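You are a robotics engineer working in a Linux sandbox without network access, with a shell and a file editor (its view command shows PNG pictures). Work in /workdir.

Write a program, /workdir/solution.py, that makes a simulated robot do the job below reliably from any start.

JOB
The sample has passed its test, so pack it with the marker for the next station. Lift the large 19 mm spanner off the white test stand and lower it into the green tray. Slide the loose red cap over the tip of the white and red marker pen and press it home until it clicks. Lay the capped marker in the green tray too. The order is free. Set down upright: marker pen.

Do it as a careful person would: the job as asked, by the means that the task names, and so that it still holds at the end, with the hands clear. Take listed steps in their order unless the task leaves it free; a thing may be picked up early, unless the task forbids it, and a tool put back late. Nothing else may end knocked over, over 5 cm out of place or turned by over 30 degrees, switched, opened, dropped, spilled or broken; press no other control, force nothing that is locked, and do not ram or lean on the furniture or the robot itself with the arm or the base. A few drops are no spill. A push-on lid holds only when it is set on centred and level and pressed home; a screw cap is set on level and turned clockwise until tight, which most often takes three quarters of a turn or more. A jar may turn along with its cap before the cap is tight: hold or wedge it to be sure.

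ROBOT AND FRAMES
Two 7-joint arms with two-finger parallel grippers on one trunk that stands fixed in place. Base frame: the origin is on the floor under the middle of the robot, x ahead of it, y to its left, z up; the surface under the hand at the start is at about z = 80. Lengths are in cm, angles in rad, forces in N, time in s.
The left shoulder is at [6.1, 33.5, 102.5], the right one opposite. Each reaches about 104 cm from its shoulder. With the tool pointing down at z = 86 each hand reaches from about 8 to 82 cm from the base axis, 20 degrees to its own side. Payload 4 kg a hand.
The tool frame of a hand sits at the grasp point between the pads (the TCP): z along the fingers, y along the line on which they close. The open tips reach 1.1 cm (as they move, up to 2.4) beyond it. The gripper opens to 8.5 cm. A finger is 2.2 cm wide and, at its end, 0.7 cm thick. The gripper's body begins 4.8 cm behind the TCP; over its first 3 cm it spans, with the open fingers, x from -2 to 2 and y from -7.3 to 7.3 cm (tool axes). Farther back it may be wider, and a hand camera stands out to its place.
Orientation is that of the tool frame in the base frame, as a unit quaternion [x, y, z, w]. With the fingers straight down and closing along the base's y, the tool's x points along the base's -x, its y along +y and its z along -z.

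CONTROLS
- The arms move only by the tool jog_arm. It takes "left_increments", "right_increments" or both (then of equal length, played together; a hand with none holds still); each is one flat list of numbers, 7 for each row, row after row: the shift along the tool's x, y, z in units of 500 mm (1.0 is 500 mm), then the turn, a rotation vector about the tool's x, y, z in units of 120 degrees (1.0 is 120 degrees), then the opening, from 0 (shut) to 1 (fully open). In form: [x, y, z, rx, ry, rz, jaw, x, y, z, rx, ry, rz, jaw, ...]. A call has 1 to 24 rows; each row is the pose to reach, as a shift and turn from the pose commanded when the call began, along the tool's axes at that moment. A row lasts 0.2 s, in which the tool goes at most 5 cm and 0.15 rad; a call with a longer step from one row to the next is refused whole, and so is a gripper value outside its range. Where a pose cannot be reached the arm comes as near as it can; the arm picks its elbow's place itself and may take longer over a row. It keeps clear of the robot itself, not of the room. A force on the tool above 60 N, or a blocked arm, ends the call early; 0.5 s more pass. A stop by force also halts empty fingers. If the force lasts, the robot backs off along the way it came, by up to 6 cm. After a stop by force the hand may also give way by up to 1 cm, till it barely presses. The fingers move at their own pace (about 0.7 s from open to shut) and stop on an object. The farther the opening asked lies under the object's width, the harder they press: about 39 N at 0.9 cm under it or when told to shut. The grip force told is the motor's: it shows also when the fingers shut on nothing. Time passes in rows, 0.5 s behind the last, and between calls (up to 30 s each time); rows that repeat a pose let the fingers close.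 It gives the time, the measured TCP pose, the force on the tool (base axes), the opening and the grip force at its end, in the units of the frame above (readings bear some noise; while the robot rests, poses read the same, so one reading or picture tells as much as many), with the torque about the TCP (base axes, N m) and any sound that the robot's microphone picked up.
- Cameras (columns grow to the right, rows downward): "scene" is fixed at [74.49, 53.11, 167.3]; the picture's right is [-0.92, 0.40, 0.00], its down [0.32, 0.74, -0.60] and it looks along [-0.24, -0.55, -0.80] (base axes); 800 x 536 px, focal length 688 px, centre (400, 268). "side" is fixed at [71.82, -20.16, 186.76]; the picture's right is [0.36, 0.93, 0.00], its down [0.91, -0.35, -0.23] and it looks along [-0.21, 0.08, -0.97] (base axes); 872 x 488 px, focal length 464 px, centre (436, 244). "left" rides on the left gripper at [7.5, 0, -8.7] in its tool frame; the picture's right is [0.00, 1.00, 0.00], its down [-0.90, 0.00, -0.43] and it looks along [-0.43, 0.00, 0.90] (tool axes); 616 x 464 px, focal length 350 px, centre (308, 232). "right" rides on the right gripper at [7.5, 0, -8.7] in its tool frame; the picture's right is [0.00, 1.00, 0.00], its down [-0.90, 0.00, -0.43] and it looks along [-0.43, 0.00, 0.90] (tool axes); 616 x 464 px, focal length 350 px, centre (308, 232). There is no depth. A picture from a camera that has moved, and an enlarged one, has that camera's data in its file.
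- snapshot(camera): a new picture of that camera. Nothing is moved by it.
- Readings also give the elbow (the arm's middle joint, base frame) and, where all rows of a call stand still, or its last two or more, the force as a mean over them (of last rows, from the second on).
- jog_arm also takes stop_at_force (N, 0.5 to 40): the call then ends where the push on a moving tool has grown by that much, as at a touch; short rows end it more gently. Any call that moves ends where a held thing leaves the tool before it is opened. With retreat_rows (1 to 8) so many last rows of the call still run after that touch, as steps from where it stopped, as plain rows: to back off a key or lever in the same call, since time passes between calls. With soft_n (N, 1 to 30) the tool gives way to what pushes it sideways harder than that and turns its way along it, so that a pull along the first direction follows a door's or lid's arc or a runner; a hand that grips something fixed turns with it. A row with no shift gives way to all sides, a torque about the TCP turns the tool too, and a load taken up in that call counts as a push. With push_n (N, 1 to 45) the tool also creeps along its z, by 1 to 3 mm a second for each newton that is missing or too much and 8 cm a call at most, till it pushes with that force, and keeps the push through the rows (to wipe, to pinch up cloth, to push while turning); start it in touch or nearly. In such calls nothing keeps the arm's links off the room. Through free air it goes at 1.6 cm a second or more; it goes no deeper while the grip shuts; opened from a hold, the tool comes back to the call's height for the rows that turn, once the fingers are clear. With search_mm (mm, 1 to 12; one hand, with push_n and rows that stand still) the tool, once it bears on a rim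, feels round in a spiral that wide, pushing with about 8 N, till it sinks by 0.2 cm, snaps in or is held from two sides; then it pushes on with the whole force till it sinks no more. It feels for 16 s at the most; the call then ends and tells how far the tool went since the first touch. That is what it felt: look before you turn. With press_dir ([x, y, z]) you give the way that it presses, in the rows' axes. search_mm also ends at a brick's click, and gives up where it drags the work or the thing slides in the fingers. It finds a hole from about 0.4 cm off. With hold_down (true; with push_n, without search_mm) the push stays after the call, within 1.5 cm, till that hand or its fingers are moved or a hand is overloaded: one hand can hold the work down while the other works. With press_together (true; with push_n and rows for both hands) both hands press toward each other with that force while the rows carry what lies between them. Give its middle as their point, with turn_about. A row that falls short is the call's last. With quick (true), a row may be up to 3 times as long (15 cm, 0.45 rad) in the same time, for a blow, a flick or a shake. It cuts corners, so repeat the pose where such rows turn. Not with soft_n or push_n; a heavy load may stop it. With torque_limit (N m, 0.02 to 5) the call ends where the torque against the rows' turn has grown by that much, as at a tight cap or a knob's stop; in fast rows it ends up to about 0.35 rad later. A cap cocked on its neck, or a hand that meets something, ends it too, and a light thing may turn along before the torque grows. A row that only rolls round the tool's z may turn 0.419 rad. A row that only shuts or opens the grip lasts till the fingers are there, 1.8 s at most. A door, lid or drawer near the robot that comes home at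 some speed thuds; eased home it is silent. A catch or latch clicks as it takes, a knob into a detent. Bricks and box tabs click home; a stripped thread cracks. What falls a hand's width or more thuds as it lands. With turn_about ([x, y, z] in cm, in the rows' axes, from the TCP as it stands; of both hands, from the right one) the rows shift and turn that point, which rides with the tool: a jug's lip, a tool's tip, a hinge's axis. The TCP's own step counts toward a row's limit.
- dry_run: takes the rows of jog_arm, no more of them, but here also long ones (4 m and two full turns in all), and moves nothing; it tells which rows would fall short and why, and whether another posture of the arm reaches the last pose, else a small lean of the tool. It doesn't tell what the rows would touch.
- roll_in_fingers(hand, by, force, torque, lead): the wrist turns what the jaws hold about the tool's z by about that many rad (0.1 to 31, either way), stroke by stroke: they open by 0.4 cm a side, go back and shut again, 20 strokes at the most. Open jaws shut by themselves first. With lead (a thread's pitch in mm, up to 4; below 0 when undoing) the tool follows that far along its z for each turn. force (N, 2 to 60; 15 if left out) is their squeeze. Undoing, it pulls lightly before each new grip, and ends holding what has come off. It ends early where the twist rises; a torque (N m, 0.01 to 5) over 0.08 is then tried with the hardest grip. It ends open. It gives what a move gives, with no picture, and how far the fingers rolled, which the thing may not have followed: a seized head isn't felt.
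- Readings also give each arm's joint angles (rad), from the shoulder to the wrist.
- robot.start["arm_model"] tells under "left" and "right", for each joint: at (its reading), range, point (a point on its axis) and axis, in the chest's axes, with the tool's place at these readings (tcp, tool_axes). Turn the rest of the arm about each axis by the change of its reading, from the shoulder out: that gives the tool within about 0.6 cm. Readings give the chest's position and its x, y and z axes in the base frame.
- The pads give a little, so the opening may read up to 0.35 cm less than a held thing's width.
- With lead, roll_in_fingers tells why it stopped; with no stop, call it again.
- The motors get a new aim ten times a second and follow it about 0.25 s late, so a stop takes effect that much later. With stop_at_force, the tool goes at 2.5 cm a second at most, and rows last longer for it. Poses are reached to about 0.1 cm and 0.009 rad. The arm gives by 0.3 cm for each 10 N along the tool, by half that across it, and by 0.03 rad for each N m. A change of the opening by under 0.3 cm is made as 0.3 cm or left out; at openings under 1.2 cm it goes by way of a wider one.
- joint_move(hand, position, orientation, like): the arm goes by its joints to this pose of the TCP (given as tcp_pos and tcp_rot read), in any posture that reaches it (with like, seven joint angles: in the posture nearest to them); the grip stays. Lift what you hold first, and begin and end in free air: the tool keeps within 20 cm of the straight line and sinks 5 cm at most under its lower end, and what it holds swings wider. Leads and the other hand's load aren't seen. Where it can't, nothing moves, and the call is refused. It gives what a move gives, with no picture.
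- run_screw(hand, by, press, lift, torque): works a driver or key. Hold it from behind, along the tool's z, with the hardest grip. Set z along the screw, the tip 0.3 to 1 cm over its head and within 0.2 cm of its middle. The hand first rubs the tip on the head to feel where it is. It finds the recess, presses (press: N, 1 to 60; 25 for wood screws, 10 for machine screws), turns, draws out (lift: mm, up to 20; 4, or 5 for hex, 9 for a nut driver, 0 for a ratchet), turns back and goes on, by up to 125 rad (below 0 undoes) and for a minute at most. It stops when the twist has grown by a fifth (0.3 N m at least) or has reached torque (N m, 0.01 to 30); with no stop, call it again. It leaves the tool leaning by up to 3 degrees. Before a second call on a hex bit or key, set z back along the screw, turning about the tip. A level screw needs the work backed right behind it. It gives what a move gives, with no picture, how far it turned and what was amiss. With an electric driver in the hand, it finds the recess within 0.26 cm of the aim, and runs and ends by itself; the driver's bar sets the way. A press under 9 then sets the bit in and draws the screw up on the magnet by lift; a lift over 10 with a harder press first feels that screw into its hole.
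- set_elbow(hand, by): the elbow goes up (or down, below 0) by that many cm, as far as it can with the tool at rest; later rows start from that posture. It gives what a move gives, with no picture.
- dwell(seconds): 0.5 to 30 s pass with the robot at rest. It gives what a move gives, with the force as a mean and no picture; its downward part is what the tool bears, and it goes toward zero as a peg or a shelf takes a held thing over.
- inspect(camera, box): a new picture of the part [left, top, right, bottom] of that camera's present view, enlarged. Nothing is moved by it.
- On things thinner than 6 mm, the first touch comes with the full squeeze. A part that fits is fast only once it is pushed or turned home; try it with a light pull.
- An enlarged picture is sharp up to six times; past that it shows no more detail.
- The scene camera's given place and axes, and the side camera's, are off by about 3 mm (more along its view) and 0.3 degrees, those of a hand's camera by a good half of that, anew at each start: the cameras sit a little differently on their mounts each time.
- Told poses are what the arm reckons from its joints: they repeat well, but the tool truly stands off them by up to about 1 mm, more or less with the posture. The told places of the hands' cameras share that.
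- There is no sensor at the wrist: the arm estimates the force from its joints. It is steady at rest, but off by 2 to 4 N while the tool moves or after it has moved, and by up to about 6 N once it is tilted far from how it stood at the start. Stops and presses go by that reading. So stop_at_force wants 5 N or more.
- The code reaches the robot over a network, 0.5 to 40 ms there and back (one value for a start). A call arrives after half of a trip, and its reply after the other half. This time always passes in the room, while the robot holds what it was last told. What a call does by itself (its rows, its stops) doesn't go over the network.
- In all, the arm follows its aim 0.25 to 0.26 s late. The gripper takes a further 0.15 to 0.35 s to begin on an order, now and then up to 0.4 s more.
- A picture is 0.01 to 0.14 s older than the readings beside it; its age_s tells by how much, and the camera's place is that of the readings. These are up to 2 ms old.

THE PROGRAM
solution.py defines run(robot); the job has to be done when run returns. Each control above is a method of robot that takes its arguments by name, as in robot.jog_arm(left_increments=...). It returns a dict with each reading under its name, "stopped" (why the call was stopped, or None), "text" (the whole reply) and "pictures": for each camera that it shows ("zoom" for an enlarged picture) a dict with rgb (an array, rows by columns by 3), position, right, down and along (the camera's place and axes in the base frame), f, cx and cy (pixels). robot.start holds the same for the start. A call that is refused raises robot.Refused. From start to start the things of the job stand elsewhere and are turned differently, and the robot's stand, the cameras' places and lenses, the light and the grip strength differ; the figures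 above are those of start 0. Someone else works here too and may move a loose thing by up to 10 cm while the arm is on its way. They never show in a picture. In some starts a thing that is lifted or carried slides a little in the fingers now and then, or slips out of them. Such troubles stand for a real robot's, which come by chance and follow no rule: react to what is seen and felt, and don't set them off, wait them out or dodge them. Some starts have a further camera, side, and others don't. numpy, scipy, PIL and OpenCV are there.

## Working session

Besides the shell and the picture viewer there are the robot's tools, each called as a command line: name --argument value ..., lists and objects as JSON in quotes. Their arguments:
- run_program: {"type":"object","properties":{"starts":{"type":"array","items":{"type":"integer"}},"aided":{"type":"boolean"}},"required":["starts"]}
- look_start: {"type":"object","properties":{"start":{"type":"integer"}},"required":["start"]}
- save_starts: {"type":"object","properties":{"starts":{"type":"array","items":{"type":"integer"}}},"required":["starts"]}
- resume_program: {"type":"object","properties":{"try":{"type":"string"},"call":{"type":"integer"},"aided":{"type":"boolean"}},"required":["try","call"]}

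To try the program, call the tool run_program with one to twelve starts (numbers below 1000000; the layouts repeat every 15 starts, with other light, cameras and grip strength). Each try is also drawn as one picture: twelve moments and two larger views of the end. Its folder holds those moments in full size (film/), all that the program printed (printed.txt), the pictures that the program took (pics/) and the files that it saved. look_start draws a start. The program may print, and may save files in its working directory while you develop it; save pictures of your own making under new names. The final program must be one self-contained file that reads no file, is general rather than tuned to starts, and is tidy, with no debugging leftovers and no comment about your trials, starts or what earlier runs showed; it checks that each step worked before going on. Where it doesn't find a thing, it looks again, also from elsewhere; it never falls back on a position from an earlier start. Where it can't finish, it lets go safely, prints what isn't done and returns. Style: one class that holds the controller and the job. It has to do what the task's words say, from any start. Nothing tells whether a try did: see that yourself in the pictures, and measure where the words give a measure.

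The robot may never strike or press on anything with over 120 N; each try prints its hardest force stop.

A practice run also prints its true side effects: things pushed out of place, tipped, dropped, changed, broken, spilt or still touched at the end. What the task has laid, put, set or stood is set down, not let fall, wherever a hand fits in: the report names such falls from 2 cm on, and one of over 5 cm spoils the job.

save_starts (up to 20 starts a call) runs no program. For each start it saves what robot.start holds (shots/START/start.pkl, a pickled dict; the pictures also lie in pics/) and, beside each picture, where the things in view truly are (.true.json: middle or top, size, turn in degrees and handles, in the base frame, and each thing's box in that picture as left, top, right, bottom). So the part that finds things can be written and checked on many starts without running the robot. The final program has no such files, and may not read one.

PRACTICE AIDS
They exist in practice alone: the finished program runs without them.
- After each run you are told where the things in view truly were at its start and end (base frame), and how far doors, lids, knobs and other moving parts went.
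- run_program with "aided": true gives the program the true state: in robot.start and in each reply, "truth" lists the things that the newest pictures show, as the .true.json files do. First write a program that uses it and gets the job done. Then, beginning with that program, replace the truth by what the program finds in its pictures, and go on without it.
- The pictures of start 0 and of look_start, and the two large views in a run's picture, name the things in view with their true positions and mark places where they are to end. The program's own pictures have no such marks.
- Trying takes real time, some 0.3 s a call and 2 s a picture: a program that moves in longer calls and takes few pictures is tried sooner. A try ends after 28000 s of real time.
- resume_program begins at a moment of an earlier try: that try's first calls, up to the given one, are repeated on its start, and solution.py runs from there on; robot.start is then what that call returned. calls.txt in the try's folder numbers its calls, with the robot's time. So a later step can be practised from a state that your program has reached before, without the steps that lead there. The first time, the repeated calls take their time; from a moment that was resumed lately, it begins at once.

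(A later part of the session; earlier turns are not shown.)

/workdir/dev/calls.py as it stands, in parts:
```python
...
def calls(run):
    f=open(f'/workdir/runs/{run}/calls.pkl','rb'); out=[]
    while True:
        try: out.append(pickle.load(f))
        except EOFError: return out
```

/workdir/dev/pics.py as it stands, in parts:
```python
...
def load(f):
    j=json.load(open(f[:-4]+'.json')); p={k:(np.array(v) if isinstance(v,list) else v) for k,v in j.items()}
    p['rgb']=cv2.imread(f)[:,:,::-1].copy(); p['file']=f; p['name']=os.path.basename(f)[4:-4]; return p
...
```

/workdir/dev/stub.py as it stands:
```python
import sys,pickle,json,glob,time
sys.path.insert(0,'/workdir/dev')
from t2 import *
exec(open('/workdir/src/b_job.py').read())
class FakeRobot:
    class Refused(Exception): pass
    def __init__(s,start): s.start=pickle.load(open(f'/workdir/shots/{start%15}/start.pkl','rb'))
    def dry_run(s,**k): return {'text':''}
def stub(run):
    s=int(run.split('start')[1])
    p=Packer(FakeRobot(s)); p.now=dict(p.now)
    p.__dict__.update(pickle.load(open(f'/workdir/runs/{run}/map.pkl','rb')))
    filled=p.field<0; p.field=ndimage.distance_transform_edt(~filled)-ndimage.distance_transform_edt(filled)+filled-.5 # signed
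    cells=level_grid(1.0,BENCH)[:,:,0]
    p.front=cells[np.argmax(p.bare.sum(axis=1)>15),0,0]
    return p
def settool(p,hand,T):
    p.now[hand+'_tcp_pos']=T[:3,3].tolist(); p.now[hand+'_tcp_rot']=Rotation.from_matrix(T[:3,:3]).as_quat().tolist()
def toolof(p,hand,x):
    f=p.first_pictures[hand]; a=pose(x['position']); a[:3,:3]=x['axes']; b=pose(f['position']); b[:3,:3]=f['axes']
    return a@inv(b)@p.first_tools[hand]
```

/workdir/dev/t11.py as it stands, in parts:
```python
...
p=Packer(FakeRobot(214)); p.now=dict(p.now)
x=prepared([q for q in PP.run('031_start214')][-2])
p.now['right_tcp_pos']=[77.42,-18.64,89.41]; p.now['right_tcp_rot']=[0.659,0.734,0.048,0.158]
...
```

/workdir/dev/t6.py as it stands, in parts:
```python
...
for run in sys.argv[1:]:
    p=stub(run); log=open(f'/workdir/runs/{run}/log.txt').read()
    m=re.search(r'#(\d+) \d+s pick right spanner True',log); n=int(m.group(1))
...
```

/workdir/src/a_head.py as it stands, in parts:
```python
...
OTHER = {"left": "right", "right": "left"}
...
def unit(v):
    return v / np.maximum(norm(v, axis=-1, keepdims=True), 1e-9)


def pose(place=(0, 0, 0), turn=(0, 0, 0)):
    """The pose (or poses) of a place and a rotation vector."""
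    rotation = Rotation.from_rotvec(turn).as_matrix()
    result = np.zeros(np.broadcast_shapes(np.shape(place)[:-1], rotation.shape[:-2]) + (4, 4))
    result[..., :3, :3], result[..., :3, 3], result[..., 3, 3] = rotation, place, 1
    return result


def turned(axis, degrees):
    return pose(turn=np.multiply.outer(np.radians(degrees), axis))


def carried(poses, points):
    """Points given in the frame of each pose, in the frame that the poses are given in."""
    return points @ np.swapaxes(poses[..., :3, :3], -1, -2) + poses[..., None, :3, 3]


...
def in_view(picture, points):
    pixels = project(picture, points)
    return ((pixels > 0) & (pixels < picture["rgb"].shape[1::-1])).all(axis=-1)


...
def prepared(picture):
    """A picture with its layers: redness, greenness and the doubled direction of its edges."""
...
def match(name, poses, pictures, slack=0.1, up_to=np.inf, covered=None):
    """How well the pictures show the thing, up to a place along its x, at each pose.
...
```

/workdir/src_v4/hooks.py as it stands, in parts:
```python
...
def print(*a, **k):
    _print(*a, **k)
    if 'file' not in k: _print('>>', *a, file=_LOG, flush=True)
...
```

run_program --starts '[229,230,231,232,233,235]' --aided true

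```text
start 229: the program ran to its end; ended at 248 s after 161 calls; force stops 0; side effects: none; picture: runs/035_start229/film.png
truly, at the start (base frame, cm): spanner middle [78.2, -22.9, 85.6], turned -82.0 degrees; pass tray top [53.2, 24.9, 80.4], turned 90.0 degrees; marker pen middle [61.9, -1.9, 80.9], turned -90.0 degrees; pass tray middle [53.2, 24.9, 83.0], turned 90.0 degrees; bottle cap middle [65.2, -28.0, 88.8], turned -123.0 degrees; marker cap middle [55.9, -12.0, 82.2], turned -90.0 degrees; bottle cap middle [64.7, -33.0, 88.8], turned -98.0 degrees; nickel electrolyte bottle middle [65.2, -28.0, 84.7], turned -123.0 degrees; chrome electrolyte bottle middle [64.7, -33.0, 84.7], turned -98.0 degrees; water beaker middle [64.0, -38.3, 83.1], turned -138.0 degrees; stop key middle [73.7, 10.0, 87.9], slid to -0.0 (shut 0.0, open 0.2); list key middle [73.5, 6.3, 87.9], slid to -0.0 (shut 0.0, open 0.2); save key middle [73.4, 10.0, 85.7], slid to -0.0 (shut 0.0, open 0.2); start key middle [73.3, 8.1, 85.7], slid to -0.0 (shut 0.0, open 0.2); mode key middle [73.3, 6.3, 85.7], slid to -0.0 (shut 0.0, open 0.2); end point knob middle [72.5, 3.2, 86.3], turned to 0.0 degrees (shut -60.0, open 60.0)
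truly, at the end (base frame, cm): spanner middle [53.3, 24.9, 80.9], turned -58.0 degrees; pass tray top [53.2, 24.9, 80.4], turned 90.0 degrees; marker pen middle [59.3, 34.7, 86.3], turned -46.0 degrees; marker cap middle [59.3, 34.8, 91.4], turned -175.0 degrees; bottle cap middle [64.7, -33.0, 88.8], turned -98.0 degrees; bottle cap middle [65.2, -28.0, 88.8], turned -123.0 degrees; chrome electrolyte bottle middle [64.7, -33.0, 84.7], turned -98.0 degrees; water beaker middle [64.0, -38.3, 83.1], turned -138.0 degrees; waste beaker middle [63.5, -44.6, 83.1], turned -140.0 degrees; nickel electrolyte bottle middle [65.2, -28.0, 84.7], turned -123.0 degrees; test cell middle [81.3, -25.4, 97.1], slid to -0.2 (shut -0.2, open 0.4); pass tray middle [53.2, 24.9, 83.0], turned 90.0 degrees; test head middle [87.0, -23.6, 101.9], slid to 9.0 (shut 0.0, open 10.0); rubber pad middle [77.5, -23.8, 84.5], turned -90.0 degrees; left tilt foot middle [73.4, 20.5, 81.9], turned to -0.0 degrees (shut 0.0, open 95.0); handwheel middle [57.4, -75.0, 100.9], turned to -0.0 degrees (shut -1350.0, open 1560.0)
truly, parts that move: stop key slides from 0 (shut) to 2 (open) mm: -0 at the start, -0 to -0 on the way, -0 at the end; list key slides from 0 (shut) to 2 (open) mm: -0 at the start, -0 to -0 on the way, -0 at the end; save key slides from 0 (shut) to 2 (open) mm: -0 at the start, -0 to -0 on the way, -0 at the end; start key slides from 0 (shut) to 2 (open) mm: -0 at the start, -0 to -0 on the way, -0 at the end; mode key slides from 0 (shut) to 2 (open) mm: -0 at the start, -0 to -0 on the way, -0 at the end; end point knob turns from -60 (shut) to 60 (open) degrees: 0 at the start, 0 to 0 on the way, 0 at the end; balance knob turns from -120 (shut) to 120 (open) degrees: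 0 at the start, 0 to 0 on the way, 0 at the end; left tilt foot turns from 0 (shut) to 95 (open) degrees: -0 at the start, -0 to -0 on the way, -0 at the end
Setback: the spanner slipped out of the right hand.
Done.
calls 161 pictures 37 time 248.4

start 230: the program ran to its end; ended at 218 s after 138 calls; force stops 0; side effects: none; picture: runs/035_start230/film.png
truly, at the start (base frame, cm): spanner middle [78.2, -22.9, 85.6], turned -82.0 degrees; pass tray top [60.7, 17.7, 80.4], turned 91.0 degrees; marker pen middle [61.9, -1.9, 80.9], turned -90.0 degrees; pass tray middle [60.7, 17.7, 83.0], turned 91.0 degrees; anvil middle [57.8, -75.0, 112.9], slid to -0.0 (shut -3.0, open 3.5); handwheel middle [57.4, -75.0, 100.9], turned to -0.0 degrees (shut -1350.0, open 1560.0); stop key middle [73.7, 10.0, 87.9], slid to -0.0 (shut 0.0, open 0.2); list key middle [73.5, 6.3, 87.9], slid to -0.0 (shut 0.0, open 0.2); diamond indenter middle [57.8, -75.0, 125.6], slid to -0.0 (shut 0.0, open 0.5); marker cap middle [55.9, -12.0, 82.2], turned -90.0 degrees; end point knob middle [72.5, 3.1, 86.3], turned to 0.0 degrees (shut -60.0, open 60.0); save key middle [73.4, 10.0, 85.7], slid to -0.0 (shut 0.0, open 0.2); start key middle [73.3, 8.1, 85.7], slid to -0.0 (shut 0.0, open 0.2); mode key middle [73.3, 6.3, 85.7], slid to -0.0 (shut 0.0, open 0.2); reset button middle [72.4, -0.7, 86.0], slid to -0.0 (shut 0.0, open 0.2); balance knob middle [72.4, -3.3, 86.5], turned to 0.0 degrees (shut -120.0, open 120.0)
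truly, at the end (base frame, cm): spanner middle [60.7, 17.5, 80.9], turned -121.0 degrees; pass tray top [60.7, 17.7, 80.4], turned 91.0 degrees; marker pen middle [54.4, 27.0, 86.3], turned -22.0 degrees; marker cap middle [54.3, 27.1, 91.4], turned -164.0 degrees; bottle cap middle [64.7, -33.0, 88.8], turned -98.0 degrees; bottle cap middle [65.2, -28.0, 88.8], turned -123.0 degrees; chrome electrolyte bottle middle [64.7, -33.0, 84.7], turned -98.0 degrees; water beaker middle [64.0, -38.4, 83.1], turned -138.0 degrees; waste beaker middle [63.5, -44.6, 83.1], turned -140.0 degrees; nickel electrolyte bottle middle [65.2, -28.0, 84.7], turned -123.0 degrees; test cell middle [81.3, -25.4, 97.1], slid to -0.2 (shut -0.2, open 0.4); test head middle [87.0, -23.7, 101.9], slid to 9.0 (shut 0.0, open 10.0); pass tray middle [60.7, 17.7, 83.0], turned 91.0 degrees; rubber pad middle [77.6, -23.8, 84.5], turned -90.0 degrees; anvil middle [57.8, -75.0, 112.9], slid to -0.0 (shut -3.0, open 3.5); left tilt foot middle [73.4, 20.5, 81.9], turned to -0.0 degrees (shut 0.0, open 95.0)
truly, parts that move: anvil slides from -30 (shut) to 35 (open) mm: -0 at the start, -0 to -0 on the way, -0 at the end; handwheel turns from -1350 (shut) to 1560 (open) degrees: -0 at the start, -0 to -0 on the way, -0 at the end; stop key slides from 0 (shut) to 2 (open) mm: -0 at the start, -0 to -0 on the way, -0 at the end; list key slides from 0 (shut) to 2 (open) mm: -0 at the start, -0 to -0 on the way, -0 at the end; diamond indenter slides from 0 (shut) to 5 (open) mm: -0 at the start, -0 to -0 on the way, -0 at the end; end point knob turns from -60 (shut) to 60 (open) degrees: 0 at the start, 0 to 0 on the way, 0 at the end; save key slides from 0 (shut) to 2 (open) mm: -0 at the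 start, -0 to -0 on the way, -0 at the end; start key slides from 0 (shut) to 2 (open) mm: -0 at the start, -0 to -0 on the way, -0 at the end
Done.
calls 138 pictures 32 time 217.6

start 231: the program ran to its end; ended at 241 s after 153 calls; force stops 0; side effects: none; picture: runs/035_start231/film.png
truly, at the start (base frame, cm): spanner middle [83.2, -27.9, 85.6], turned -82.0 degrees; pass tray top [61.3, 13.9, 80.4], turned 68.0 degrees; marker pen middle [66.9, -6.9, 80.9], turned -90.0 degrees; pass tray middle [61.3, 13.9, 83.0], turned 68.0 degrees; marker cap middle [60.9, -17.0, 82.2], turned -90.0 degrees; bottle cap middle [70.2, -33.0, 88.8], turned -123.0 degrees; stop key middle [78.7, 5.0, 87.9], slid to -0.0 (shut 0.0, open 0.2); save key middle [78.4, 5.0, 85.7], slid to -0.0 (shut 0.0, open 0.2); list key middle [78.5, 1.3, 87.9], slid to -0.0 (shut 0.0, open 0.2); bottle cap middle [69.7, -38.0, 88.8], turned -98.0 degrees; start key middle [78.3, 3.1, 85.7], slid to -0.0 (shut 0.0, open 0.2); mode key middle [78.3, 1.3, 85.7], slid to -0.0 (shut 0.0, open 0.2); end point knob middle [77.5, -1.9, 86.3], turned to 0.0 degrees (shut -60.0, open 60.0); left tilt foot middle [78.4, 15.5, 81.9], turned to -0.0 degrees (shut 0.0, open 95.0); nickel electrolyte bottle middle [70.2, -33.0, 84.7], turned -123.0 degrees; reset button middle [77.4, -5.7, 86.0], slid to -0.0 (shut 0.0, open 0.2)
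truly, at the end (base frame, cm): spanner middle [61.6, 14.4, 80.9], turned -144.0 degrees; pass tray top [61.3, 13.9, 80.4], turned 68.0 degrees; marker pen middle [59.3, 25.7, 86.3], turned 34.0 degrees; marker cap middle [59.4, 25.6, 91.4], turned 53.0 degrees; bottle cap middle [69.7, -38.0, 88.8], turned -98.0 degrees; bottle cap middle [70.2, -33.0, 88.8], turned -123.0 degrees; chrome electrolyte bottle middle [69.7, -38.0, 84.7], turned -98.0 degrees; nickel electrolyte bottle middle [70.2, -33.0, 84.7], turned -123.0 degrees; water beaker middle [69.0, -43.4, 83.1], turned -138.0 degrees; waste beaker middle [68.5, -49.6, 83.1], turned -140.0 degrees; test cell middle [86.3, -30.4, 97.1], slid to -0.2 (shut -0.2, open 0.4); rubber pad middle [82.5, -28.8, 84.5], turned -90.0 degrees; test head middle [92.0, -28.7, 101.9], slid to 9.0 (shut 0.0, open 10.0); pass tray middle [61.3, 13.9, 83.0], turned 68.0 degrees; pipette plunger middle [81.0, 55.8, 81.5], slid to -0.0 (shut 0.0, open 1.5); anvil middle [62.8, -80.0, 112.9], slid to -0.0 (shut -3.0, open 3.5)
truly, parts that move: stop key slides from 0 (shut) to 2 (open) mm: -0 at the start, -0 to -0 on the way, -0 at the end; save key slides from 0 (shut) to 2 (open) mm: -0 at the start, -0 to -0 on the way, -0 at the end; list key slides from 0 (shut) to 2 (open) mm: -0 at the start, -0 to -0 on the way, -0 at the end; start key slides from 0 (shut) to 2 (open) mm: -0 at the start, -0 to -0 on the way, -0 at the end; mode key slides from 0 (shut) to 2 (open) mm: -0 at the start, -0 to -0 on the way, -0 at the end; end point knob turns from -60 (shut) to 60 (open) degrees: 0 at the start, 0 to 0 on the way, 0 at the end; left tilt foot turns from 0 (shut) to 95 (open) degrees: -0 at the start, -0 to -0 on the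 way, -0 at the end; reset button slides from 0 (shut) to 2 (open) mm: -0 at the start, -0 to -0 on the way, -0 at the end
Done.
calls 153 pictures 37 time 240.8

start 232: the program ran to its end; ended at 237 s after 153 calls; force stops 0; side effects: none; picture: runs/035_start232/film.png
truly, at the start (base frame, cm): spanner middle [73.2, -22.9, 85.6], turned -82.0 degrees; pass tray top [62.6, 37.1, 80.4], turned -17.0 degrees; marker pen middle [56.9, -1.9, 80.9], turned -90.0 degrees; handwheel middle [52.4, -75.0, 100.9], turned to -0.0 degrees (shut -1350.0, open 1560.0); stop key middle [68.7, 10.0, 87.9], slid to -0.0 (shut 0.0, open 0.2); list key middle [68.5, 6.3, 87.9], slid to -0.0 (shut 0.0, open 0.2); save key middle [68.4, 10.0, 85.7], slid to -0.0 (shut 0.0, open 0.2); start key middle [68.3, 8.1, 85.7], slid to -0.0 (shut 0.0, open 0.2); mode key middle [68.3, 6.3, 85.7], slid to -0.0 (shut 0.0, open 0.2); end point knob middle [67.5, 3.1, 86.3], turned to 0.0 degrees (shut -60.0, open 60.0); left tilt foot middle [68.4, 20.5, 81.9], turned to -0.0 degrees (shut 0.0, open 95.0); balance knob middle [67.4, -3.3, 86.5], turned to 0.0 degrees (shut -120.0, open 120.0); pass tray middle [62.6, 37.1, 83.0], turned -17.0 degrees; marker cap middle [50.9, -12.0, 82.2], turned -90.0 degrees; waste beaker middle [58.5, -44.6, 83.1], turned -140.0 degrees; right tilt foot middle [67.7, -4.3, 81.9], turned to -0.0 degrees (shut 0.0, open 95.0)
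truly, at the end (base frame, cm): spanner middle [62.4, 37.2, 80.9], turned 15.0 degrees; pass tray top [62.6, 37.1, 80.4], turned -17.0 degrees; marker pen middle [55.3, 46.2, 86.3], turned -48.0 degrees; marker cap middle [55.3, 46.0, 91.4], turned -17.0 degrees; bottle cap middle [59.7, -33.0, 88.8], turned -98.0 degrees; bottle cap middle [60.2, -28.0, 88.8], turned -123.0 degrees; chrome electrolyte bottle middle [59.7, -33.0, 84.7], turned -98.0 degrees; test cell middle [76.3, -25.4, 97.1], slid to -0.2 (shut -0.2, open 0.4); water beaker middle [59.0, -38.4, 83.1], turned -138.0 degrees; waste beaker middle [58.5, -44.6, 83.1], turned -140.0 degrees; nickel electrolyte bottle middle [60.2, -28.0, 84.7], turned -123.0 degrees; pass tray middle [62.6, 37.1, 83.0], turned -17.0 degrees; test head middle [82.0, -23.7, 101.9], slid to 9.0 (shut 0.0, open 10.0); rubber pad middle [72.5, -23.8, 84.5], turned -90.0 degrees; left tilt foot middle [68.4, 20.5, 81.9], turned to -0.0 degrees (shut 0.0, open 95.0); handwheel middle [52.4, -75.0, 100.9], turned to -0.0 degrees (shut -1350.0, open 1560.0)
truly, parts that move: handwheel turns from -1350 (shut) to 1560 (open) degrees: -0 at the start, -0 to -0 on the way, -0 at the end; stop key slides from 0 (shut) to 2 (open) mm: -0 at the start, -0 to -0 on the way, -0 at the end; list key slides from 0 (shut) to 2 (open) mm: -0 at the start, -0 to -0 on the way, -0 at the end; save key slides from 0 (shut) to 2 (open) mm: -0 at the start, -0 to -0 on the way, -0 at the end; start key slides from 0 (shut) to 2 (open) mm: -0 at the start, -0 to -0 on the way, -0 at the end; mode key slides from 0 (shut) to 2 (open) mm: -0 at the start, -0 to -0 on the way, -0 at the end; end point knob turns from -60 (shut) to 60 (open) degrees: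 0 at the start, 0 to 0 on the way, 0 at the end; left tilt foot turns from 0 (shut) to 95 (open) degrees: -0 at the start, -0 to -0 on the way, -0 at the end
Done.
calls 153 pictures 37 time 237.1

start 233: the program ran to its end; ended at 257 s after 171 calls; force stops 0; side effects: none; picture: runs/035_start233/film.png
truly, at the start (base frame, cm): spanner middle [73.2, -27.9, 85.6], turned -82.0 degrees; pass tray top [51.6, 24.6, 80.4], turned -99.0 degrees; marker pen middle [56.9, -6.9, 80.9], turned -90.0 degrees; anvil middle [52.8, -80.0, 112.9], slid to -0.0 (shut -3.0, open 3.5); handwheel middle [52.4, -80.0, 100.9], turned to -0.0 degrees (shut -1350.0, open 1560.0); pass tray middle [51.6, 24.6, 83.0], turned -99.0 degrees; stop key middle [68.7, 5.0, 87.9], slid to -0.0 (shut 0.0, open 0.2); list key middle [68.5, 1.3, 87.9], slid to -0.0 (shut 0.0, open 0.2); save key middle [68.4, 5.0, 85.7], slid to -0.0 (shut 0.0, open 0.2); start key middle [68.3, 3.1, 85.7], slid to -0.0 (shut 0.0, open 0.2); mode key middle [68.3, 1.3, 85.7], slid to -0.0 (shut 0.0, open 0.2); end point knob middle [67.5, -1.9, 86.3], turned to 0.0 degrees (shut -60.0, open 60.0); left tilt foot middle [68.4, 15.5, 81.9], turned to -0.0 degrees (shut 0.0, open 95.0); balance knob middle [67.4, -8.3, 86.5], turned to 0.0 degrees (shut -120.0, open 120.0); marker cap middle [50.9, -17.0, 82.2], turned -90.0 degrees; waste beaker middle [58.5, -49.6, 83.1], turned -140.0 degrees
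truly, at the end (base frame, cm): spanner middle [53.0, 26.0, 80.9], turned -131.0 degrees; pass tray top [51.6, 24.6, 80.4], turned -99.0 degrees; marker pen middle [47.4, 35.0, 86.3], turned 25.0 degrees; bottle cap middle [59.7, -38.0, 88.8], turned -98.0 degrees; marker cap middle [47.3, 35.1, 91.4], turned -112.0 degrees; bottle cap middle [60.2, -33.0, 88.8], turned -123.0 degrees; test cell middle [76.3, -30.4, 97.1], slid to -0.2 (shut -0.2, open 0.4); chrome electrolyte bottle middle [59.7, -38.0, 84.7], turned -98.0 degrees; nickel electrolyte bottle middle [60.2, -33.0, 84.7], turned -123.0 degrees; water beaker middle [59.0, -43.4, 83.1], turned -138.0 degrees; test head middle [82.0, -28.7, 101.9], slid to 9.0 (shut 0.0, open 10.0); waste beaker middle [58.5, -49.6, 83.1], turned -140.0 degrees; rubber pad middle [72.5, -28.8, 84.5], turned -90.0 degrees; pass tray middle [51.6, 24.6, 83.0], turned -99.0 degrees; test stand middle [79.1, -24.7, 94.4], turned -90.0 degrees; left tilt foot middle [68.4, 15.5, 81.9], turned to -0.0 degrees (shut 0.0, open 95.0)
truly, parts that move: anvil slides from -30 (shut) to 35 (open) mm: -0 at the start, -0 to -0 on the way, -0 at the end; handwheel turns from -1350 (shut) to 1560 (open) degrees: -0 at the start, -0 to -0 on the way, -0 at the end; stop key slides from 0 (shut) to 2 (open) mm: -0 at the start, -0 to -0 on the way, -0 at the end; list key slides from 0 (shut) to 2 (open) mm: -0 at the start, -0 to -0 on the way, -0 at the end; save key slides from 0 (shut) to 2 (open) mm: -0 at the start, -0 to -0 on the way, -0 at the end; start key slides from 0 (shut) to 2 (open) mm: -0 at the start, -0 to -0 on the way, -0 at the end; mode key slides from 0 (shut) to 2 (open) mm: -0 at the start, -0 to -0 on the way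, -0 at the end; end point knob turns from -60 (shut) to 60 (open) degrees: 0 at the start, 0 to 0 on the way, 0 at the end
Setback: the spanner slipped out of the left hand.
Done.
calls 171 pictures 42 time 257.3

start 235: the program ran to its end; ended at 224 s after 148 calls; force stops 0; side effects: none; picture: runs/035_start235/film.png
truly, at the start (base frame, cm): spanner middle [73.2, -27.9, 85.6], turned -82.0 degrees; pass tray top [52.2, 16.6, 80.4], turned 76.0 degrees; marker pen middle [56.9, -6.9, 80.9], turned -90.0 degrees; bottle cap middle [60.2, -33.0, 88.8], turned -123.0 degrees; bottle cap middle [59.7, -38.0, 88.8], turned -98.0 degrees; pass tray middle [52.2, 16.6, 83.0], turned 76.0 degrees; marker cap middle [50.9, -17.0, 82.2], turned -90.0 degrees; nickel electrolyte bottle middle [60.2, -33.0, 84.7], turned -123.0 degrees; chrome electrolyte bottle middle [59.7, -38.0, 84.7], turned -98.0 degrees; stop key middle [68.7, 5.0, 87.9], slid to -0.0 (shut 0.0, open 0.2); test cell middle [76.3, -30.4, 97.1], slid to -0.2 (shut -0.2, open 0.4); list key middle [68.5, 1.3, 87.9], slid to -0.0 (shut 0.0, open 0.2); save key middle [68.4, 5.0, 85.7], slid to -0.0 (shut 0.0, open 0.2); start key middle [68.3, 3.1, 85.7], slid to -0.0 (shut 0.0, open 0.2); mode key middle [68.3, 1.3, 85.7], slid to -0.0 (shut 0.0, open 0.2); end point knob middle [67.5, -1.9, 86.3], turned to 0.0 degrees (shut -60.0, open 60.0)
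truly, at the end (base frame, cm): spanner middle [52.4, 16.6, 80.9], turned -136.0 degrees; pass tray top [52.2, 16.6, 80.4], turned 76.0 degrees; marker pen middle [48.4, 27.4, 86.3], turned 5.0 degrees; bottle cap middle [59.7, -38.0, 88.8], turned -98.0 degrees; bottle cap middle [60.2, -33.0, 88.8], turned -123.0 degrees; marker cap middle [48.3, 27.3, 91.4], turned -88.0 degrees; test cell middle [76.3, -30.4, 97.1], slid to -0.2 (shut -0.2, open 0.4); chrome electrolyte bottle middle [59.7, -38.0, 84.7], turned -98.0 degrees; nickel electrolyte bottle middle [60.2, -33.0, 84.7], turned -123.0 degrees; water beaker middle [59.0, -43.4, 83.1], turned -138.0 degrees; test head middle [82.0, -28.7, 101.9], slid to 9.0 (shut 0.0, open 10.0); waste beaker middle [58.5, -49.6, 83.1], turned -140.0 degrees; rubber pad middle [72.5, -28.8, 84.5], turned -90.0 degrees; pipette plunger middle [71.0, 55.8, 81.5], slid to -0.0 (shut 0.0, open 1.5); pass tray middle [52.2, 16.6, 83.0], turned 76.0 degrees; test stand middle [79.1, -24.7, 94.4], turned -90.0 degrees
truly, parts that move: stop key slides from 0 (shut) to 2 (open) mm: -0 at the start, -0 to -0 on the way, -0 at the end; test cell slides from -2 (shut) to 4 (open) mm: -2 at the start, -2 to -2 on the way, -2 at the end; list key slides from 0 (shut) to 2 (open) mm: -0 at the start, -0 to -0 on the way, -0 at the end; save key slides from 0 (shut) to 2 (open) mm: -0 at the start, -0 to -0 on the way, -0 at the end; start key slides from 0 (shut) to 2 (open) mm: -0 at the start, -0 to -0 on the way, -0 at the end; mode key slides from 0 (shut) to 2 (open) mm: -0 at the start, -0 to -0 on the way, -0 at the end; end point knob turns from -60 (shut) to 60 (open) degrees: 0 at the start, 0 to 0 on the way, 0 at the end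; left tilt foot turns from 0 (shut) to 95 (open) degrees: -0 at the start, -0 to -0 on the way, -0 at the end
Done.
calls 148 pictures 36 time 224.3
```

```bash
cd /workdir; for d in runs/035*; do echo == $d; grep -E "look_in_hand|>>|MOVED|close_in.*spanner" $d/log.txt | sed -E 's/cpu.*//; s/ tool \([^)]*\)//' | cut -c1-190; done; grep -h sight_joint runs/035*/log.txt | cut -c1-75
```

```text
== runs/035_start229
#42 73s look_in_hand right True grip (0.11 0.00 1.75 h-0.0 e7.3) at (57.05 -2.34 87.32 h89.6 e33.0) [] true ([57.0, -2.4, 87.3], -10.0, 55, 42) 
#56 91s look_in_hand left True grip (1.72 0.00 6.79 h-180.0 e-74.4) at (57.10 -4.36 85.82 h89.9 e35.0) [] true ([57.0, -4.5, 85.8], -10.0, 55, 56) 
#65 106s look_in_hand left True grip (1.68 0.00 6.77 h-180.0 e-74.3) at (59.33 34.94 94.82 h149.3 e89.6) [] true ([59.3, 34.8, 94.6], -46.0, 0, 65) 
#85 135s close_in right spanner z [ 0.29 -0.14 -0.95] in thing [-4.23 -0.36  1.25] crowd 0.00 
>> Setback: the spanner slipped out of the right hand.
#106 166s close_in right spanner z [ 0.29 -0.14 -0.95] in thing [-3.73 -0.36  1.25] crowd 0.38 
#112 174s look_in_hand right True grip (-3.46 0.00 1.54 h-180.0 e9.2) at (77.99 -22.65 88.63 h-83.1 e0.9) [] true ([78.2, -22.8, 88.1], -82.0, 0, 112) 
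#116 182s look_in_hand right True grip (-3.43 0.00 1.46 h-180.0 e9.3) at (53.97 -8.93 84.08 h-89.8 e-0.3) [] true ([54.2, -9.1, 83.5], -89.0, 1, 116) 
#131 205s close_in left spanner z [-0. -0. -1.] in thing [-0.    0.    1.95] crowd 0.00 
#137 212s look_in_hand left True grip (0.35 0.00 2.11 h0.0 e-2.7) at (54.27 -8.87 82.91 h-89.1 e2.7) [] true ([54.2, -9.1, 83.0], -89.0, 0, 137) 
#144 224s look_in_hand left True grip (0.12 0.00 1.96 h0.0 e0.1) at (52.91 25.39 89.50 h-57.9 e-2.8) [] true ([53.1, 25.0, 89.4], -58.0, 3, 144) 
>> Done.
>> calls 161 pictures 37 time 248.4
== runs/035_start230
#42 74s look_in_hand right True grip (-0.02 0.00 1.89 h-0.0 e6.2) at (57.03 -9.51 87.27 h89.7 e34.3) [] true ([57.1, -9.5, 87.2], -14.0, 55, 42) 
#56 92s look_in_hand left True grip (1.67 0.00 6.73 h-180.0 e-74.9) at (57.20 -11.10 86.00 h89.7 e34.8) [] true ([57.1, -11.3, 86.0], -14.0, 55, 56) 
#65 106s look_in_hand left True grip (1.59 0.00 6.72 h180.0 e-74.7) at (54.30 27.12 94.82 h-143.6 e89.7) [] true ([54.3, 27.0, 94.7], -22.0, 0, 65) 
#83 134s close_in right spanner z [ 0.29 -0.13 -0.95] in thing [-4.23 -0.36  1.25] crowd 0.10 
#89 142s look_in_hand right True grip (-4.03 0.00 1.86 h-180.0 e9.7) at (78.41 -22.88 88.35 h-81.9 e0.1) [] true ([78.5, -23.0, 88.1], -82.0, 0, 89) 
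#93 151s look_in_hand right True grip (-4.04 0.00 1.82 h-180.0 e9.8) at (51.96 -12.95 83.97 h-90.0 e-0.0) [] true ([52.1, -13.1, 83.6], -90.0, 0, 93) 
#108 173s close_in left spanner z [-0.  0. -1.] in thing [-0.    0.    1.95] crowd 0.00 
#114 180s look_in_hand left True grip (-0.12 0.00 2.22 h0.0 e0.3) at (52.26 -12.54 82.76 h-90.3 e-0.8) [] true ([52.3, -13.1, 82.9], -91.0, 0, 114) 
#121 192s look_in_hand left True grip (0.25 0.00 2.03 h0.0 e0.1) at (60.56 17.46 89.62 h-121.3 e0.3) [] true ([60.5, 17.3, 89.6], -121.0, 1, 121) 
>> Done.
>> calls 138 pictures 32 time 217.6
== runs/035_start231
#42 72s look_in_hand right True grip (-1.56 0.00 1.95 h0.0 e11.4) at (62.58 -15.25 87.08 h105.0 e33.6) [] true ([62.7, -15.5, 87.1], 4.0, 55, 42) 
#56 88s look_in_hand right True grip (-1.55 0.00 1.99 h-0.0 e11.3) at (62.70 -15.80 86.80 h104.5 e33.0) [] true ([62.8, -16.1, 86.9], 4.0, 56, 56) 
#68 101s look_in_hand left True grip (2.33 0.00 6.61 h-180.0 e-68.7) at (63.10 -18.02 85.68 h103.2 e34.0) [] true ([63.2, -18.0, 85.6], 3.0, 56, 68) 
#77 116s look_in_hand left True grip (2.35 0.00 6.34 h180.0 e-69.1) at (59.07 25.36 95.01 h-155.2 e89.6) [] true ([59.1, 25.6, 94.7], 34.0, 1, 77) 
#98 157s close_in right spanner z [ 0.29 -0.14 -0.95] in thing [-4.23 -0.36  1.25] crowd 0.00 
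#104 164s look_in_hand right True grip (-3.91 0.00 1.86 h180.0 e8.4) at (83.03 -27.68 88.32 h-83.0 e1.4) [] true ([83.2, -27.9, 88.0], -82.0, 0, 104) 
#108 173s look_in_hand right True grip (-3.89 0.00 1.87 h-180.0 e8.9) at (55.95 -15.00 83.90 h-90.1 e-0.6) [] true ([56.1, -15.2, 83.6], -90.0, 1, 108) 
#123 196s close_in left spanner z [-0.   -0.09 -1.  ] in thing [-0.68  0.    2.03] crowd 0.00 
#129 203s look_in_hand left True grip (0.87 0.00 2.12 h-0.0 e5.6) at (56.48 -14.96 82.91 h-90.1 e-0.6) [] true ([56.4, -15.2, 82.9], -90.0, 0, 129) 
#136 215s look_in_hand left True grip (1.40 0.00 1.14 h-0.0 e2.2) at (61.11 14.06 90.46 h-143.5 e3.1) [] true ([61.2, 14.2, 89.5], -144.0, 0, 136) 
>> Done.
>> calls 153 pictures 37 time 240.8
== runs/035_start232
#56 88s look_in_hand right True grip (-0.20 0.00 2.06 h0.0 e17.7) at (54.95 -2.76 85.71 h90.9 e17.6) [] true ([55.0, -2.8, 85.9], 5.0, 70, 56) 
#71 108s look_in_hand left True grip (1.70 0.00 6.72 h180.0 e-74.1) at (54.98 -5.23 85.26 h89.2 e19.8) [] true ([55.0, -5.3, 85.1], 5.0, 70, 71) 
#80 124s look_in_hand left True grip (1.56 0.00 6.99 h-180.0 e-72.7) at (55.34 45.90 94.56 h-51.7 e89.0) [] true ([55.2, 46.2, 94.6], -48.0, 1, 80) 
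#98 155s close_in right spanner z [ 0.17 -0.24 -0.96] in thing [-4.31 -0.16  1.15] crowd 0.00 
#104 162s look_in_hand right True grip (-4.05 0.00 1.76 h180.0 e11.1) at (73.18 -23.00 88.64 h-82.7 e3.8) [] true ([73.3, -22.8, 88.0], -82.0, 0, 104) 
#108 170s look_in_hand right True grip (-4.06 0.00 1.72 h180.0 e11.3) at (53.97 -6.97 84.01 h-90.2 e-0.0) [] true ([54.1, -6.7, 83.4], -90.0, 4, 108) 
#123 192s close_in left spanner z [-0. -0. -1.] in thing [ 0.   -0.    1.95] crowd 0.00 
#129 199s look_in_hand left True grip (0.36 0.00 2.11 h-0.0 e-3.2) at (54.46 -6.49 82.80 h-90.0 e3.2) [] true ([54.5, -6.7, 82.9], -90.0, 0, 129) 
#136 214s look_in_hand left True grip (0.78 0.00 1.94 h0.0 e1.2) at (62.96 37.23 89.53 h14.5 e-4.5) [] true ([62.8, 37.2, 89.5], 15.0, 4, 136) 
>> Done.
>> calls 153 pictures 37 time 237.1
== runs/035_start233
#45 76s look_in_hand right True grip (0.63 0.00 1.74 h-0.0 e4.4) at (56.19 -3.00 87.32 h119.7 e35.6) [] true ([56.3, -3.1, 87.2], 23.0, 53, 45) 
#60 94s look_in_hand left True grip (1.56 0.00 7.19 h180.0 e-74.8) at (57.05 -4.69 85.74 h120.4 e36.4) [] true ([57.1, -4.5, 86.0], 24.0, 54, 60) 
#69 109s look_in_hand left True grip (1.45 0.00 7.04 h180.0 e-74.7) at (47.10 35.12 94.95 h-47.1 e89.9) [] true ([47.3, 35.1, 95.0], 25.0, 1, 69) 
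#87 138s close_in right spanner z [ 0.17 -0.24 -0.96] in thing [-4.31 -0.16  1.15] crowd 0.00 
#93 144s look_in_hand right True grip (-3.88 0.00 2.06 h-180.0 e14.6) at (73.07 -27.75 88.34 h-82.2 e0.2) [] true ([73.1, -27.9, 88.0], -82.0, 0, 93) 
#97 153s look_in_hand right True grip (-3.86 0.00 2.03 h-180.0 e14.7) at (51.99 -8.94 84.02 h-74.8 e0.3) [] true ([52.1, -9.1, 83.7], -75.0, 0, 97) 
#112 175s close_in left spanner z [-0. -0. -1.] in thing [-0.    0.    1.95] crowd 0.00 
#118 182s look_in_hand left True grip (1.11 0.00 5.29 h0.0 e27.6) at (52.51 -9.65 79.61 h-74.4 e-27.6) [] true ([52.3, -9.1, 82.9], -74.0, 0, 118) 
#120 184s look_in_hand left True grip (1.27 0.00 5.36 h0.0 e28.9) at (52.63 -9.81 82.64 h-74.4 e-28.9) [] true ([52.3, -9.1, 86.0], -74.0, 0, 120) 
#122 186s look_in_hand left True grip (1.25 0.00 5.34 h-0.0 e29.1) at (52.53 -9.79 85.62 h-74.4 e-29.1) [] true ([52.2, -9.1, 89.0], -74.0, 0, 122) 
>> Setback: the spanner slipped out of the left hand.
#138 210s close_in left spanner z [-0.03  0.19 -0.98] in thing [-0.04 -0.    0.45] crowd 0.00 
#144 216s look_in_hand left True grip (0.29 0.00 3.80 h0.0 e27.1) at (52.06 2.11 83.02 h-83.5 e-38.4) [] true ([52.0, 1.7, 86.3], -84.0, 16, 144) 
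#146 218s look_in_hand left True grip (0.34 0.00 3.94 h0.0 e29.5) at (52.07 2.13 85.84 h-83.6 e-41.0) [] true ([52.0, 1.7, 89.3], -84.0, 16, 146) 
#148 220s look_in_hand left True grip (0.44 0.00 3.87 h0.0 e29.9) at (52.08 2.01 88.88 h-83.6 e-41.4) [] true ([52.0, 1.7, 92.3], -84.0, 16, 148) 
#154 230s look_in_hand left False grip (0.44 0.00 3.87 h0.0 e29.9) at (51.86 24.70 89.40 h-131.3 e0.1) [] true ([53.2, 26.2, 92.1], -131.0, 26, 154) 
>> Done.
>> calls 171 pictures 42 time 257.3
== runs/035_start235
#42 72s look_in_hand right True grip (0.49 0.00 1.99 h0.0 e5.5) at (51.58 -11.21 87.04 h104.8 e34.7) [] true ([51.6, -11.4, 87.2], 8.0, 55, 42) 
#56 89s look_in_hand left True grip (1.83 0.00 6.93 h-180.0 e-71.6) at (52.04 -12.72 86.12 h104.0 e35.1) [] true ([51.9, -12.7, 86.2], 7.0, 55, 56) 
#65 103s look_in_hand left True grip (1.75 0.00 6.90 h180.0 e-71.3) at (48.56 27.42 94.79 h-150.9 e89.4) [] true ([48.6, 27.4, 94.8], 5.0, 0, 65) 
#83 131s close_in right spanner z [ 0.17 -0.24 -0.96] in thing [-4.31 -0.16  1.15] crowd 0.00 
#89 138s look_in_hand right True grip (-4.06 0.00 1.79 h-180.0 e11.4) at (73.33 -27.99 88.63 h-82.5 e3.3) [] true ([73.4, -28.0, 88.0], -82.0, 0, 89) 
#93 146s look_in_hand right True grip (-4.14 0.00 1.70 h180.0 e11.2) at (47.92 -14.96 84.07 h-90.4 e0.2) [] true ([48.0, -14.9, 83.3], -90.0, 4, 93) 
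#108 168s close_in left spanner z [-0. -0. -1.] in thing [-0.    0.    1.95] crowd 0.00 
#114 175s look_in_hand left True grip (1.51 0.00 5.40 h-0.0 e31.6) at (48.21 -16.31 79.61 h-90.0 e-31.5) [] true ([48.2, -14.9, 83.0], -90.0, 0, 114) 
#116 177s look_in_hand left True grip (1.57 0.00 5.49 h0.0 e32.9) at (48.19 -16.38 82.52 h-89.9 e-32.8) [] true ([48.2, -14.9, 86.0], -90.0, 0, 116) 
#118 179s look_in_hand left True grip (1.60 0.00 5.41 h-0.0 e32.2) at (48.16 -16.36 85.55 h-89.9 e-32.1) [] true ([48.2, -14.9, 88.9], -90.0, 0, 118) 
#125 192s look_in_hand left True grip (0.52 0.00 1.06 h0.0 e3.7) at (54.77 18.96 92.52 h-135.7 e28.4) [] true ([54.6, 18.8, 91.5], -136.0, 32, 125) 
#131 199s look_in_hand left True grip (0.07 0.00 1.59 h-0.0 e-0.2) at (52.71 16.84 88.83 h-136.0 e3.7) [] true ([52.7, 16.9, 88.2], -136.0, 3, 131) 
>> Done.
>> calls 148 pictures 36 time 224.3
#47 79s sight_joint True [10.34 -0.03 -0.34] tilt [-0.9 -2.1] L (0.31 0.00 
#50 80s sight_joint True [9.78 0.04 0.  ] tilt [1.2 0. ] L (0.30 0.00 1.86 
#47 80s sight_joint True [10.42 -0.03  0.09] tilt [-1.  -0.6] L (0.29 0.00 
#50 81s sight_joint True [ 9.56  0.08 -0.08] tilt [ 1.4 -0.4] L (0.25 0.00 
#48 79s sight_joint True [10.51  0.11 -0.59] tilt [-0.1 -1.5] L (0.31 0.00 
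#51 81s sight_joint True [9.2  0.02 0.1 ] tilt [0.5 0.2] L (0.37 0.00 1.78 
#59 89s sight_joint True [10.26 -0.02 -0.52] tilt [ 0.8 -1.1] L (0.36 0.00 
#62 91s sight_joint True [ 9.3   0.01 -0.02] tilt [-0.3  0.2] L (0.36 0.00 
#62 96s sight_joint True [10.22  0.12 -0.81] tilt [-0.9 -2.5] L (0.36 0.00 
#65 98s sight_joint True [ 9.5   0.04 -0.01] tilt [ 0.7 -0. ] L (0.35 0.00 
#50 81s sight_joint True [10.46 -0.04  0.09] tilt [ 0.1 -1. ] L (0.23 0.00 
#53 83s sight_joint True [ 9.54 -0.02  0.01] tilt [ 0.1 -0.1] L (0.26 0.00 
#47 77s sight_joint True [10.46  0.25 -0.34] tilt [ 5.7 -0.8] L (-0.02 0.00
#50 78s sight_joint True [ 9.29 -0.06  0.07] tilt [-1.5  0.3] L (0.01 0.00 
```

```bash
cd /workdir/dev; cat pics.py; cat > t12.py <<'E'
# dataset of in-hand spanner pictures with truth
from stub import *
import re,os
def calls(run):
    out=[]; f=open(f'/workdir/runs/{run}/calls.pkl','rb')
    while True:
        try: out.append(pickle.load(f))
        except EOFError: return [c for c in out if c[1]!='dry_run']
def toolat(C,n,hand):
    r=[c for c in C if c[0]<=n][-1][3]
    return pose(r[hand+'_tcp_pos'],Rotation.from_quat(r[hand+'_tcp_rot']).as_rotvec())
def T5(s):
    x,y,z,h,e=[float(v.lstrip('he')) for v in s.split()]
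    return pose((x,y,z))@turned(Z,h)@turned(Y,-e)
D=[]
for d in sorted(glob.glob('/workdir/runs/0*/calls.pkl')):
    run=d.split('/')[-2]
    if run[:3] in('027','028','029'): continue
    L=open(f'/workdir/runs/{run}/log.txt').read().split('\n'); C=calls(run); P=None; grip=None
    for l in L:
        m=re.match(r'#(\d+) \S+ seize (\w+) (\w+) \((.*?)\)',l)
        if m:
            grip=inv(toolat(C,int(m[1]),m[2]))@T5(m[4]) if m[3]=='spanner' else None; continue
        m=re.match(r'#(\d+) \S+ pick (\w+) (\w+) True grip \((.*?)\)',l)
        if m and not any(' seize ' in q for q in L):
            grip=None
            if m[3]=='spanner':
                tool=toolat(C,int(m[1]),m[2]); g=T5(m[4]); w=tool@g
                w[:3,1]=unit(np.cross(Z,w[:3,0])); w[:3,2]=np.cross(w[:3,0],w[:3,1]); grip=inv(tool)@w
        m=re.match(r'#(\d+) \S+ look_in_hand (\w+) (\w+) grip \((.*?)\).*true \((\[.*?\]), (\S+), (\S+), (\d+)\)',l)
        if m and grip is not None and abs(int(m[8])-int(m[1]))<2:
            n,hand=int(m[1]),m[2]; tool=toolat(C,n,hand)
            if P is None: P=PP.run(run)
            eye=carried(tool,np.array([[7.5,0,-8.7]]))[0]
            own=[i for i,x in enumerate(P) if norm(x['position']-eye)<0.6]
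            if not own: continue
            i=own[0]; pcs=[P[i]]
            oeye=carried(toolat(C,n,OTHER[hand]),np.array([[7.5,0,-8.7]]))[0]
            j=i+(1 if hand=='left' else -1)
            lifted=' seize ' in L[L.index(l)-1]+L[L.index(l)-2] or 'look_in_hand' in L[L.index(l)-1]
            if not lifted and 0<=j<len(P) and norm(P[j]['position']-oeye)<0.6 and in_view(prepared(P[j]),(tool@grip)[:3,3]): pcs.append(P[j])
            D.append(dict(run=run,n=n,hand=hand,tool=tool,grip=grip,pics=pcs,centre=np.array(eval(m[5])),yaw=float(m[6]),tilt=float(m[7])))
x=PP.run('031_start214')[-2]; tool=pose([77.42,-18.64,89.41],Rotation.from_quat([0.659,0.734,0.048,0.158]).as_rotvec())
D.append(dict(run='031_start214',n=196,hand='right',tool=tool,grip=inv(tool)@pose((78.2,-22.9,88.3))@turned(Z,-82),pics=[x],centre=np.array([78.8,-23,86.7]),yaw=-78,tilt=15))
pickle.dump(D,open('inhand.pkl','wb')); print(len(D),sum(len(d['pics'])==1 for d in D))
E
python3 t12.py
```

```text
import json,glob,numpy as np,cv2,os
def load(f):
    j=json.load(open(f[:-4]+'.json')); p={k:(np.array(v) if isinstance(v,list) else v) for k,v in j.items()}
    p['rgb']=cv2.imread(f)[:,:,::-1].copy(); p['file']=f; p['name']=os.path.basename(f)[4:-4]; return p
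def run(d): return [load(f) for f in sorted(glob.glob(f'/workdir/runs/{d}/pics/*.png'))]
def grid(ims,cols,w,out='/workdir/dev/m.png'):
    ims=[cv2.resize(i if i.ndim==3 else np.dstack([i]*3),(w,int(i.shape[0]*w/i.shape[1])),interpolation=cv2.INTER_AREA) for i in ims]
    h=max(i.shape[0] for i in ims); W=np.zeros((h*((len(ims)+cols-1)//cols),w*cols,3),np.uint8)
    for k,i in enumerate(ims): W[(k//cols)*h:(k//cols)*h+i.shape[0],(k%cols)*w:(k%cols+1)*w]=i
    cv2.imwrite(out,W[:,:,::-1])
def proj(p,P):
    d=np.asarray(P,float)-p['position']; z=d@p['along']
    return np.stack([p['cx']+p['f']*(d@p['right'])/z,p['cy']+p['f']*(d@p['down'])/z],-1)
def rect(p,o,a,b,ra,rb,k):
    A,B=np.meshgrid(np.arange(ra[0],ra[1],1/k),np.arange(rb[0],rb[1],1/k))
    uv=proj(p,o+A[...,None]*a+B[...,None]*b).astype(np.float32)-.5
    im=cv2.remap(p['rgb'],uv[...,0],uv[...,1],cv2.INTER_CUBIC)
    for x in range(int(np.ceil(ra[0])),int(ra[1])+1):
        for y in range(int(np.ceil(rb[0])),int(rb[1])+1):
            cv2.circle(im,(int((x-ra[0])*k),int((y-rb[0])*k)),2 if x%5 or y%5 else 4,(255,0,0),-1)
    return im
122 71
```

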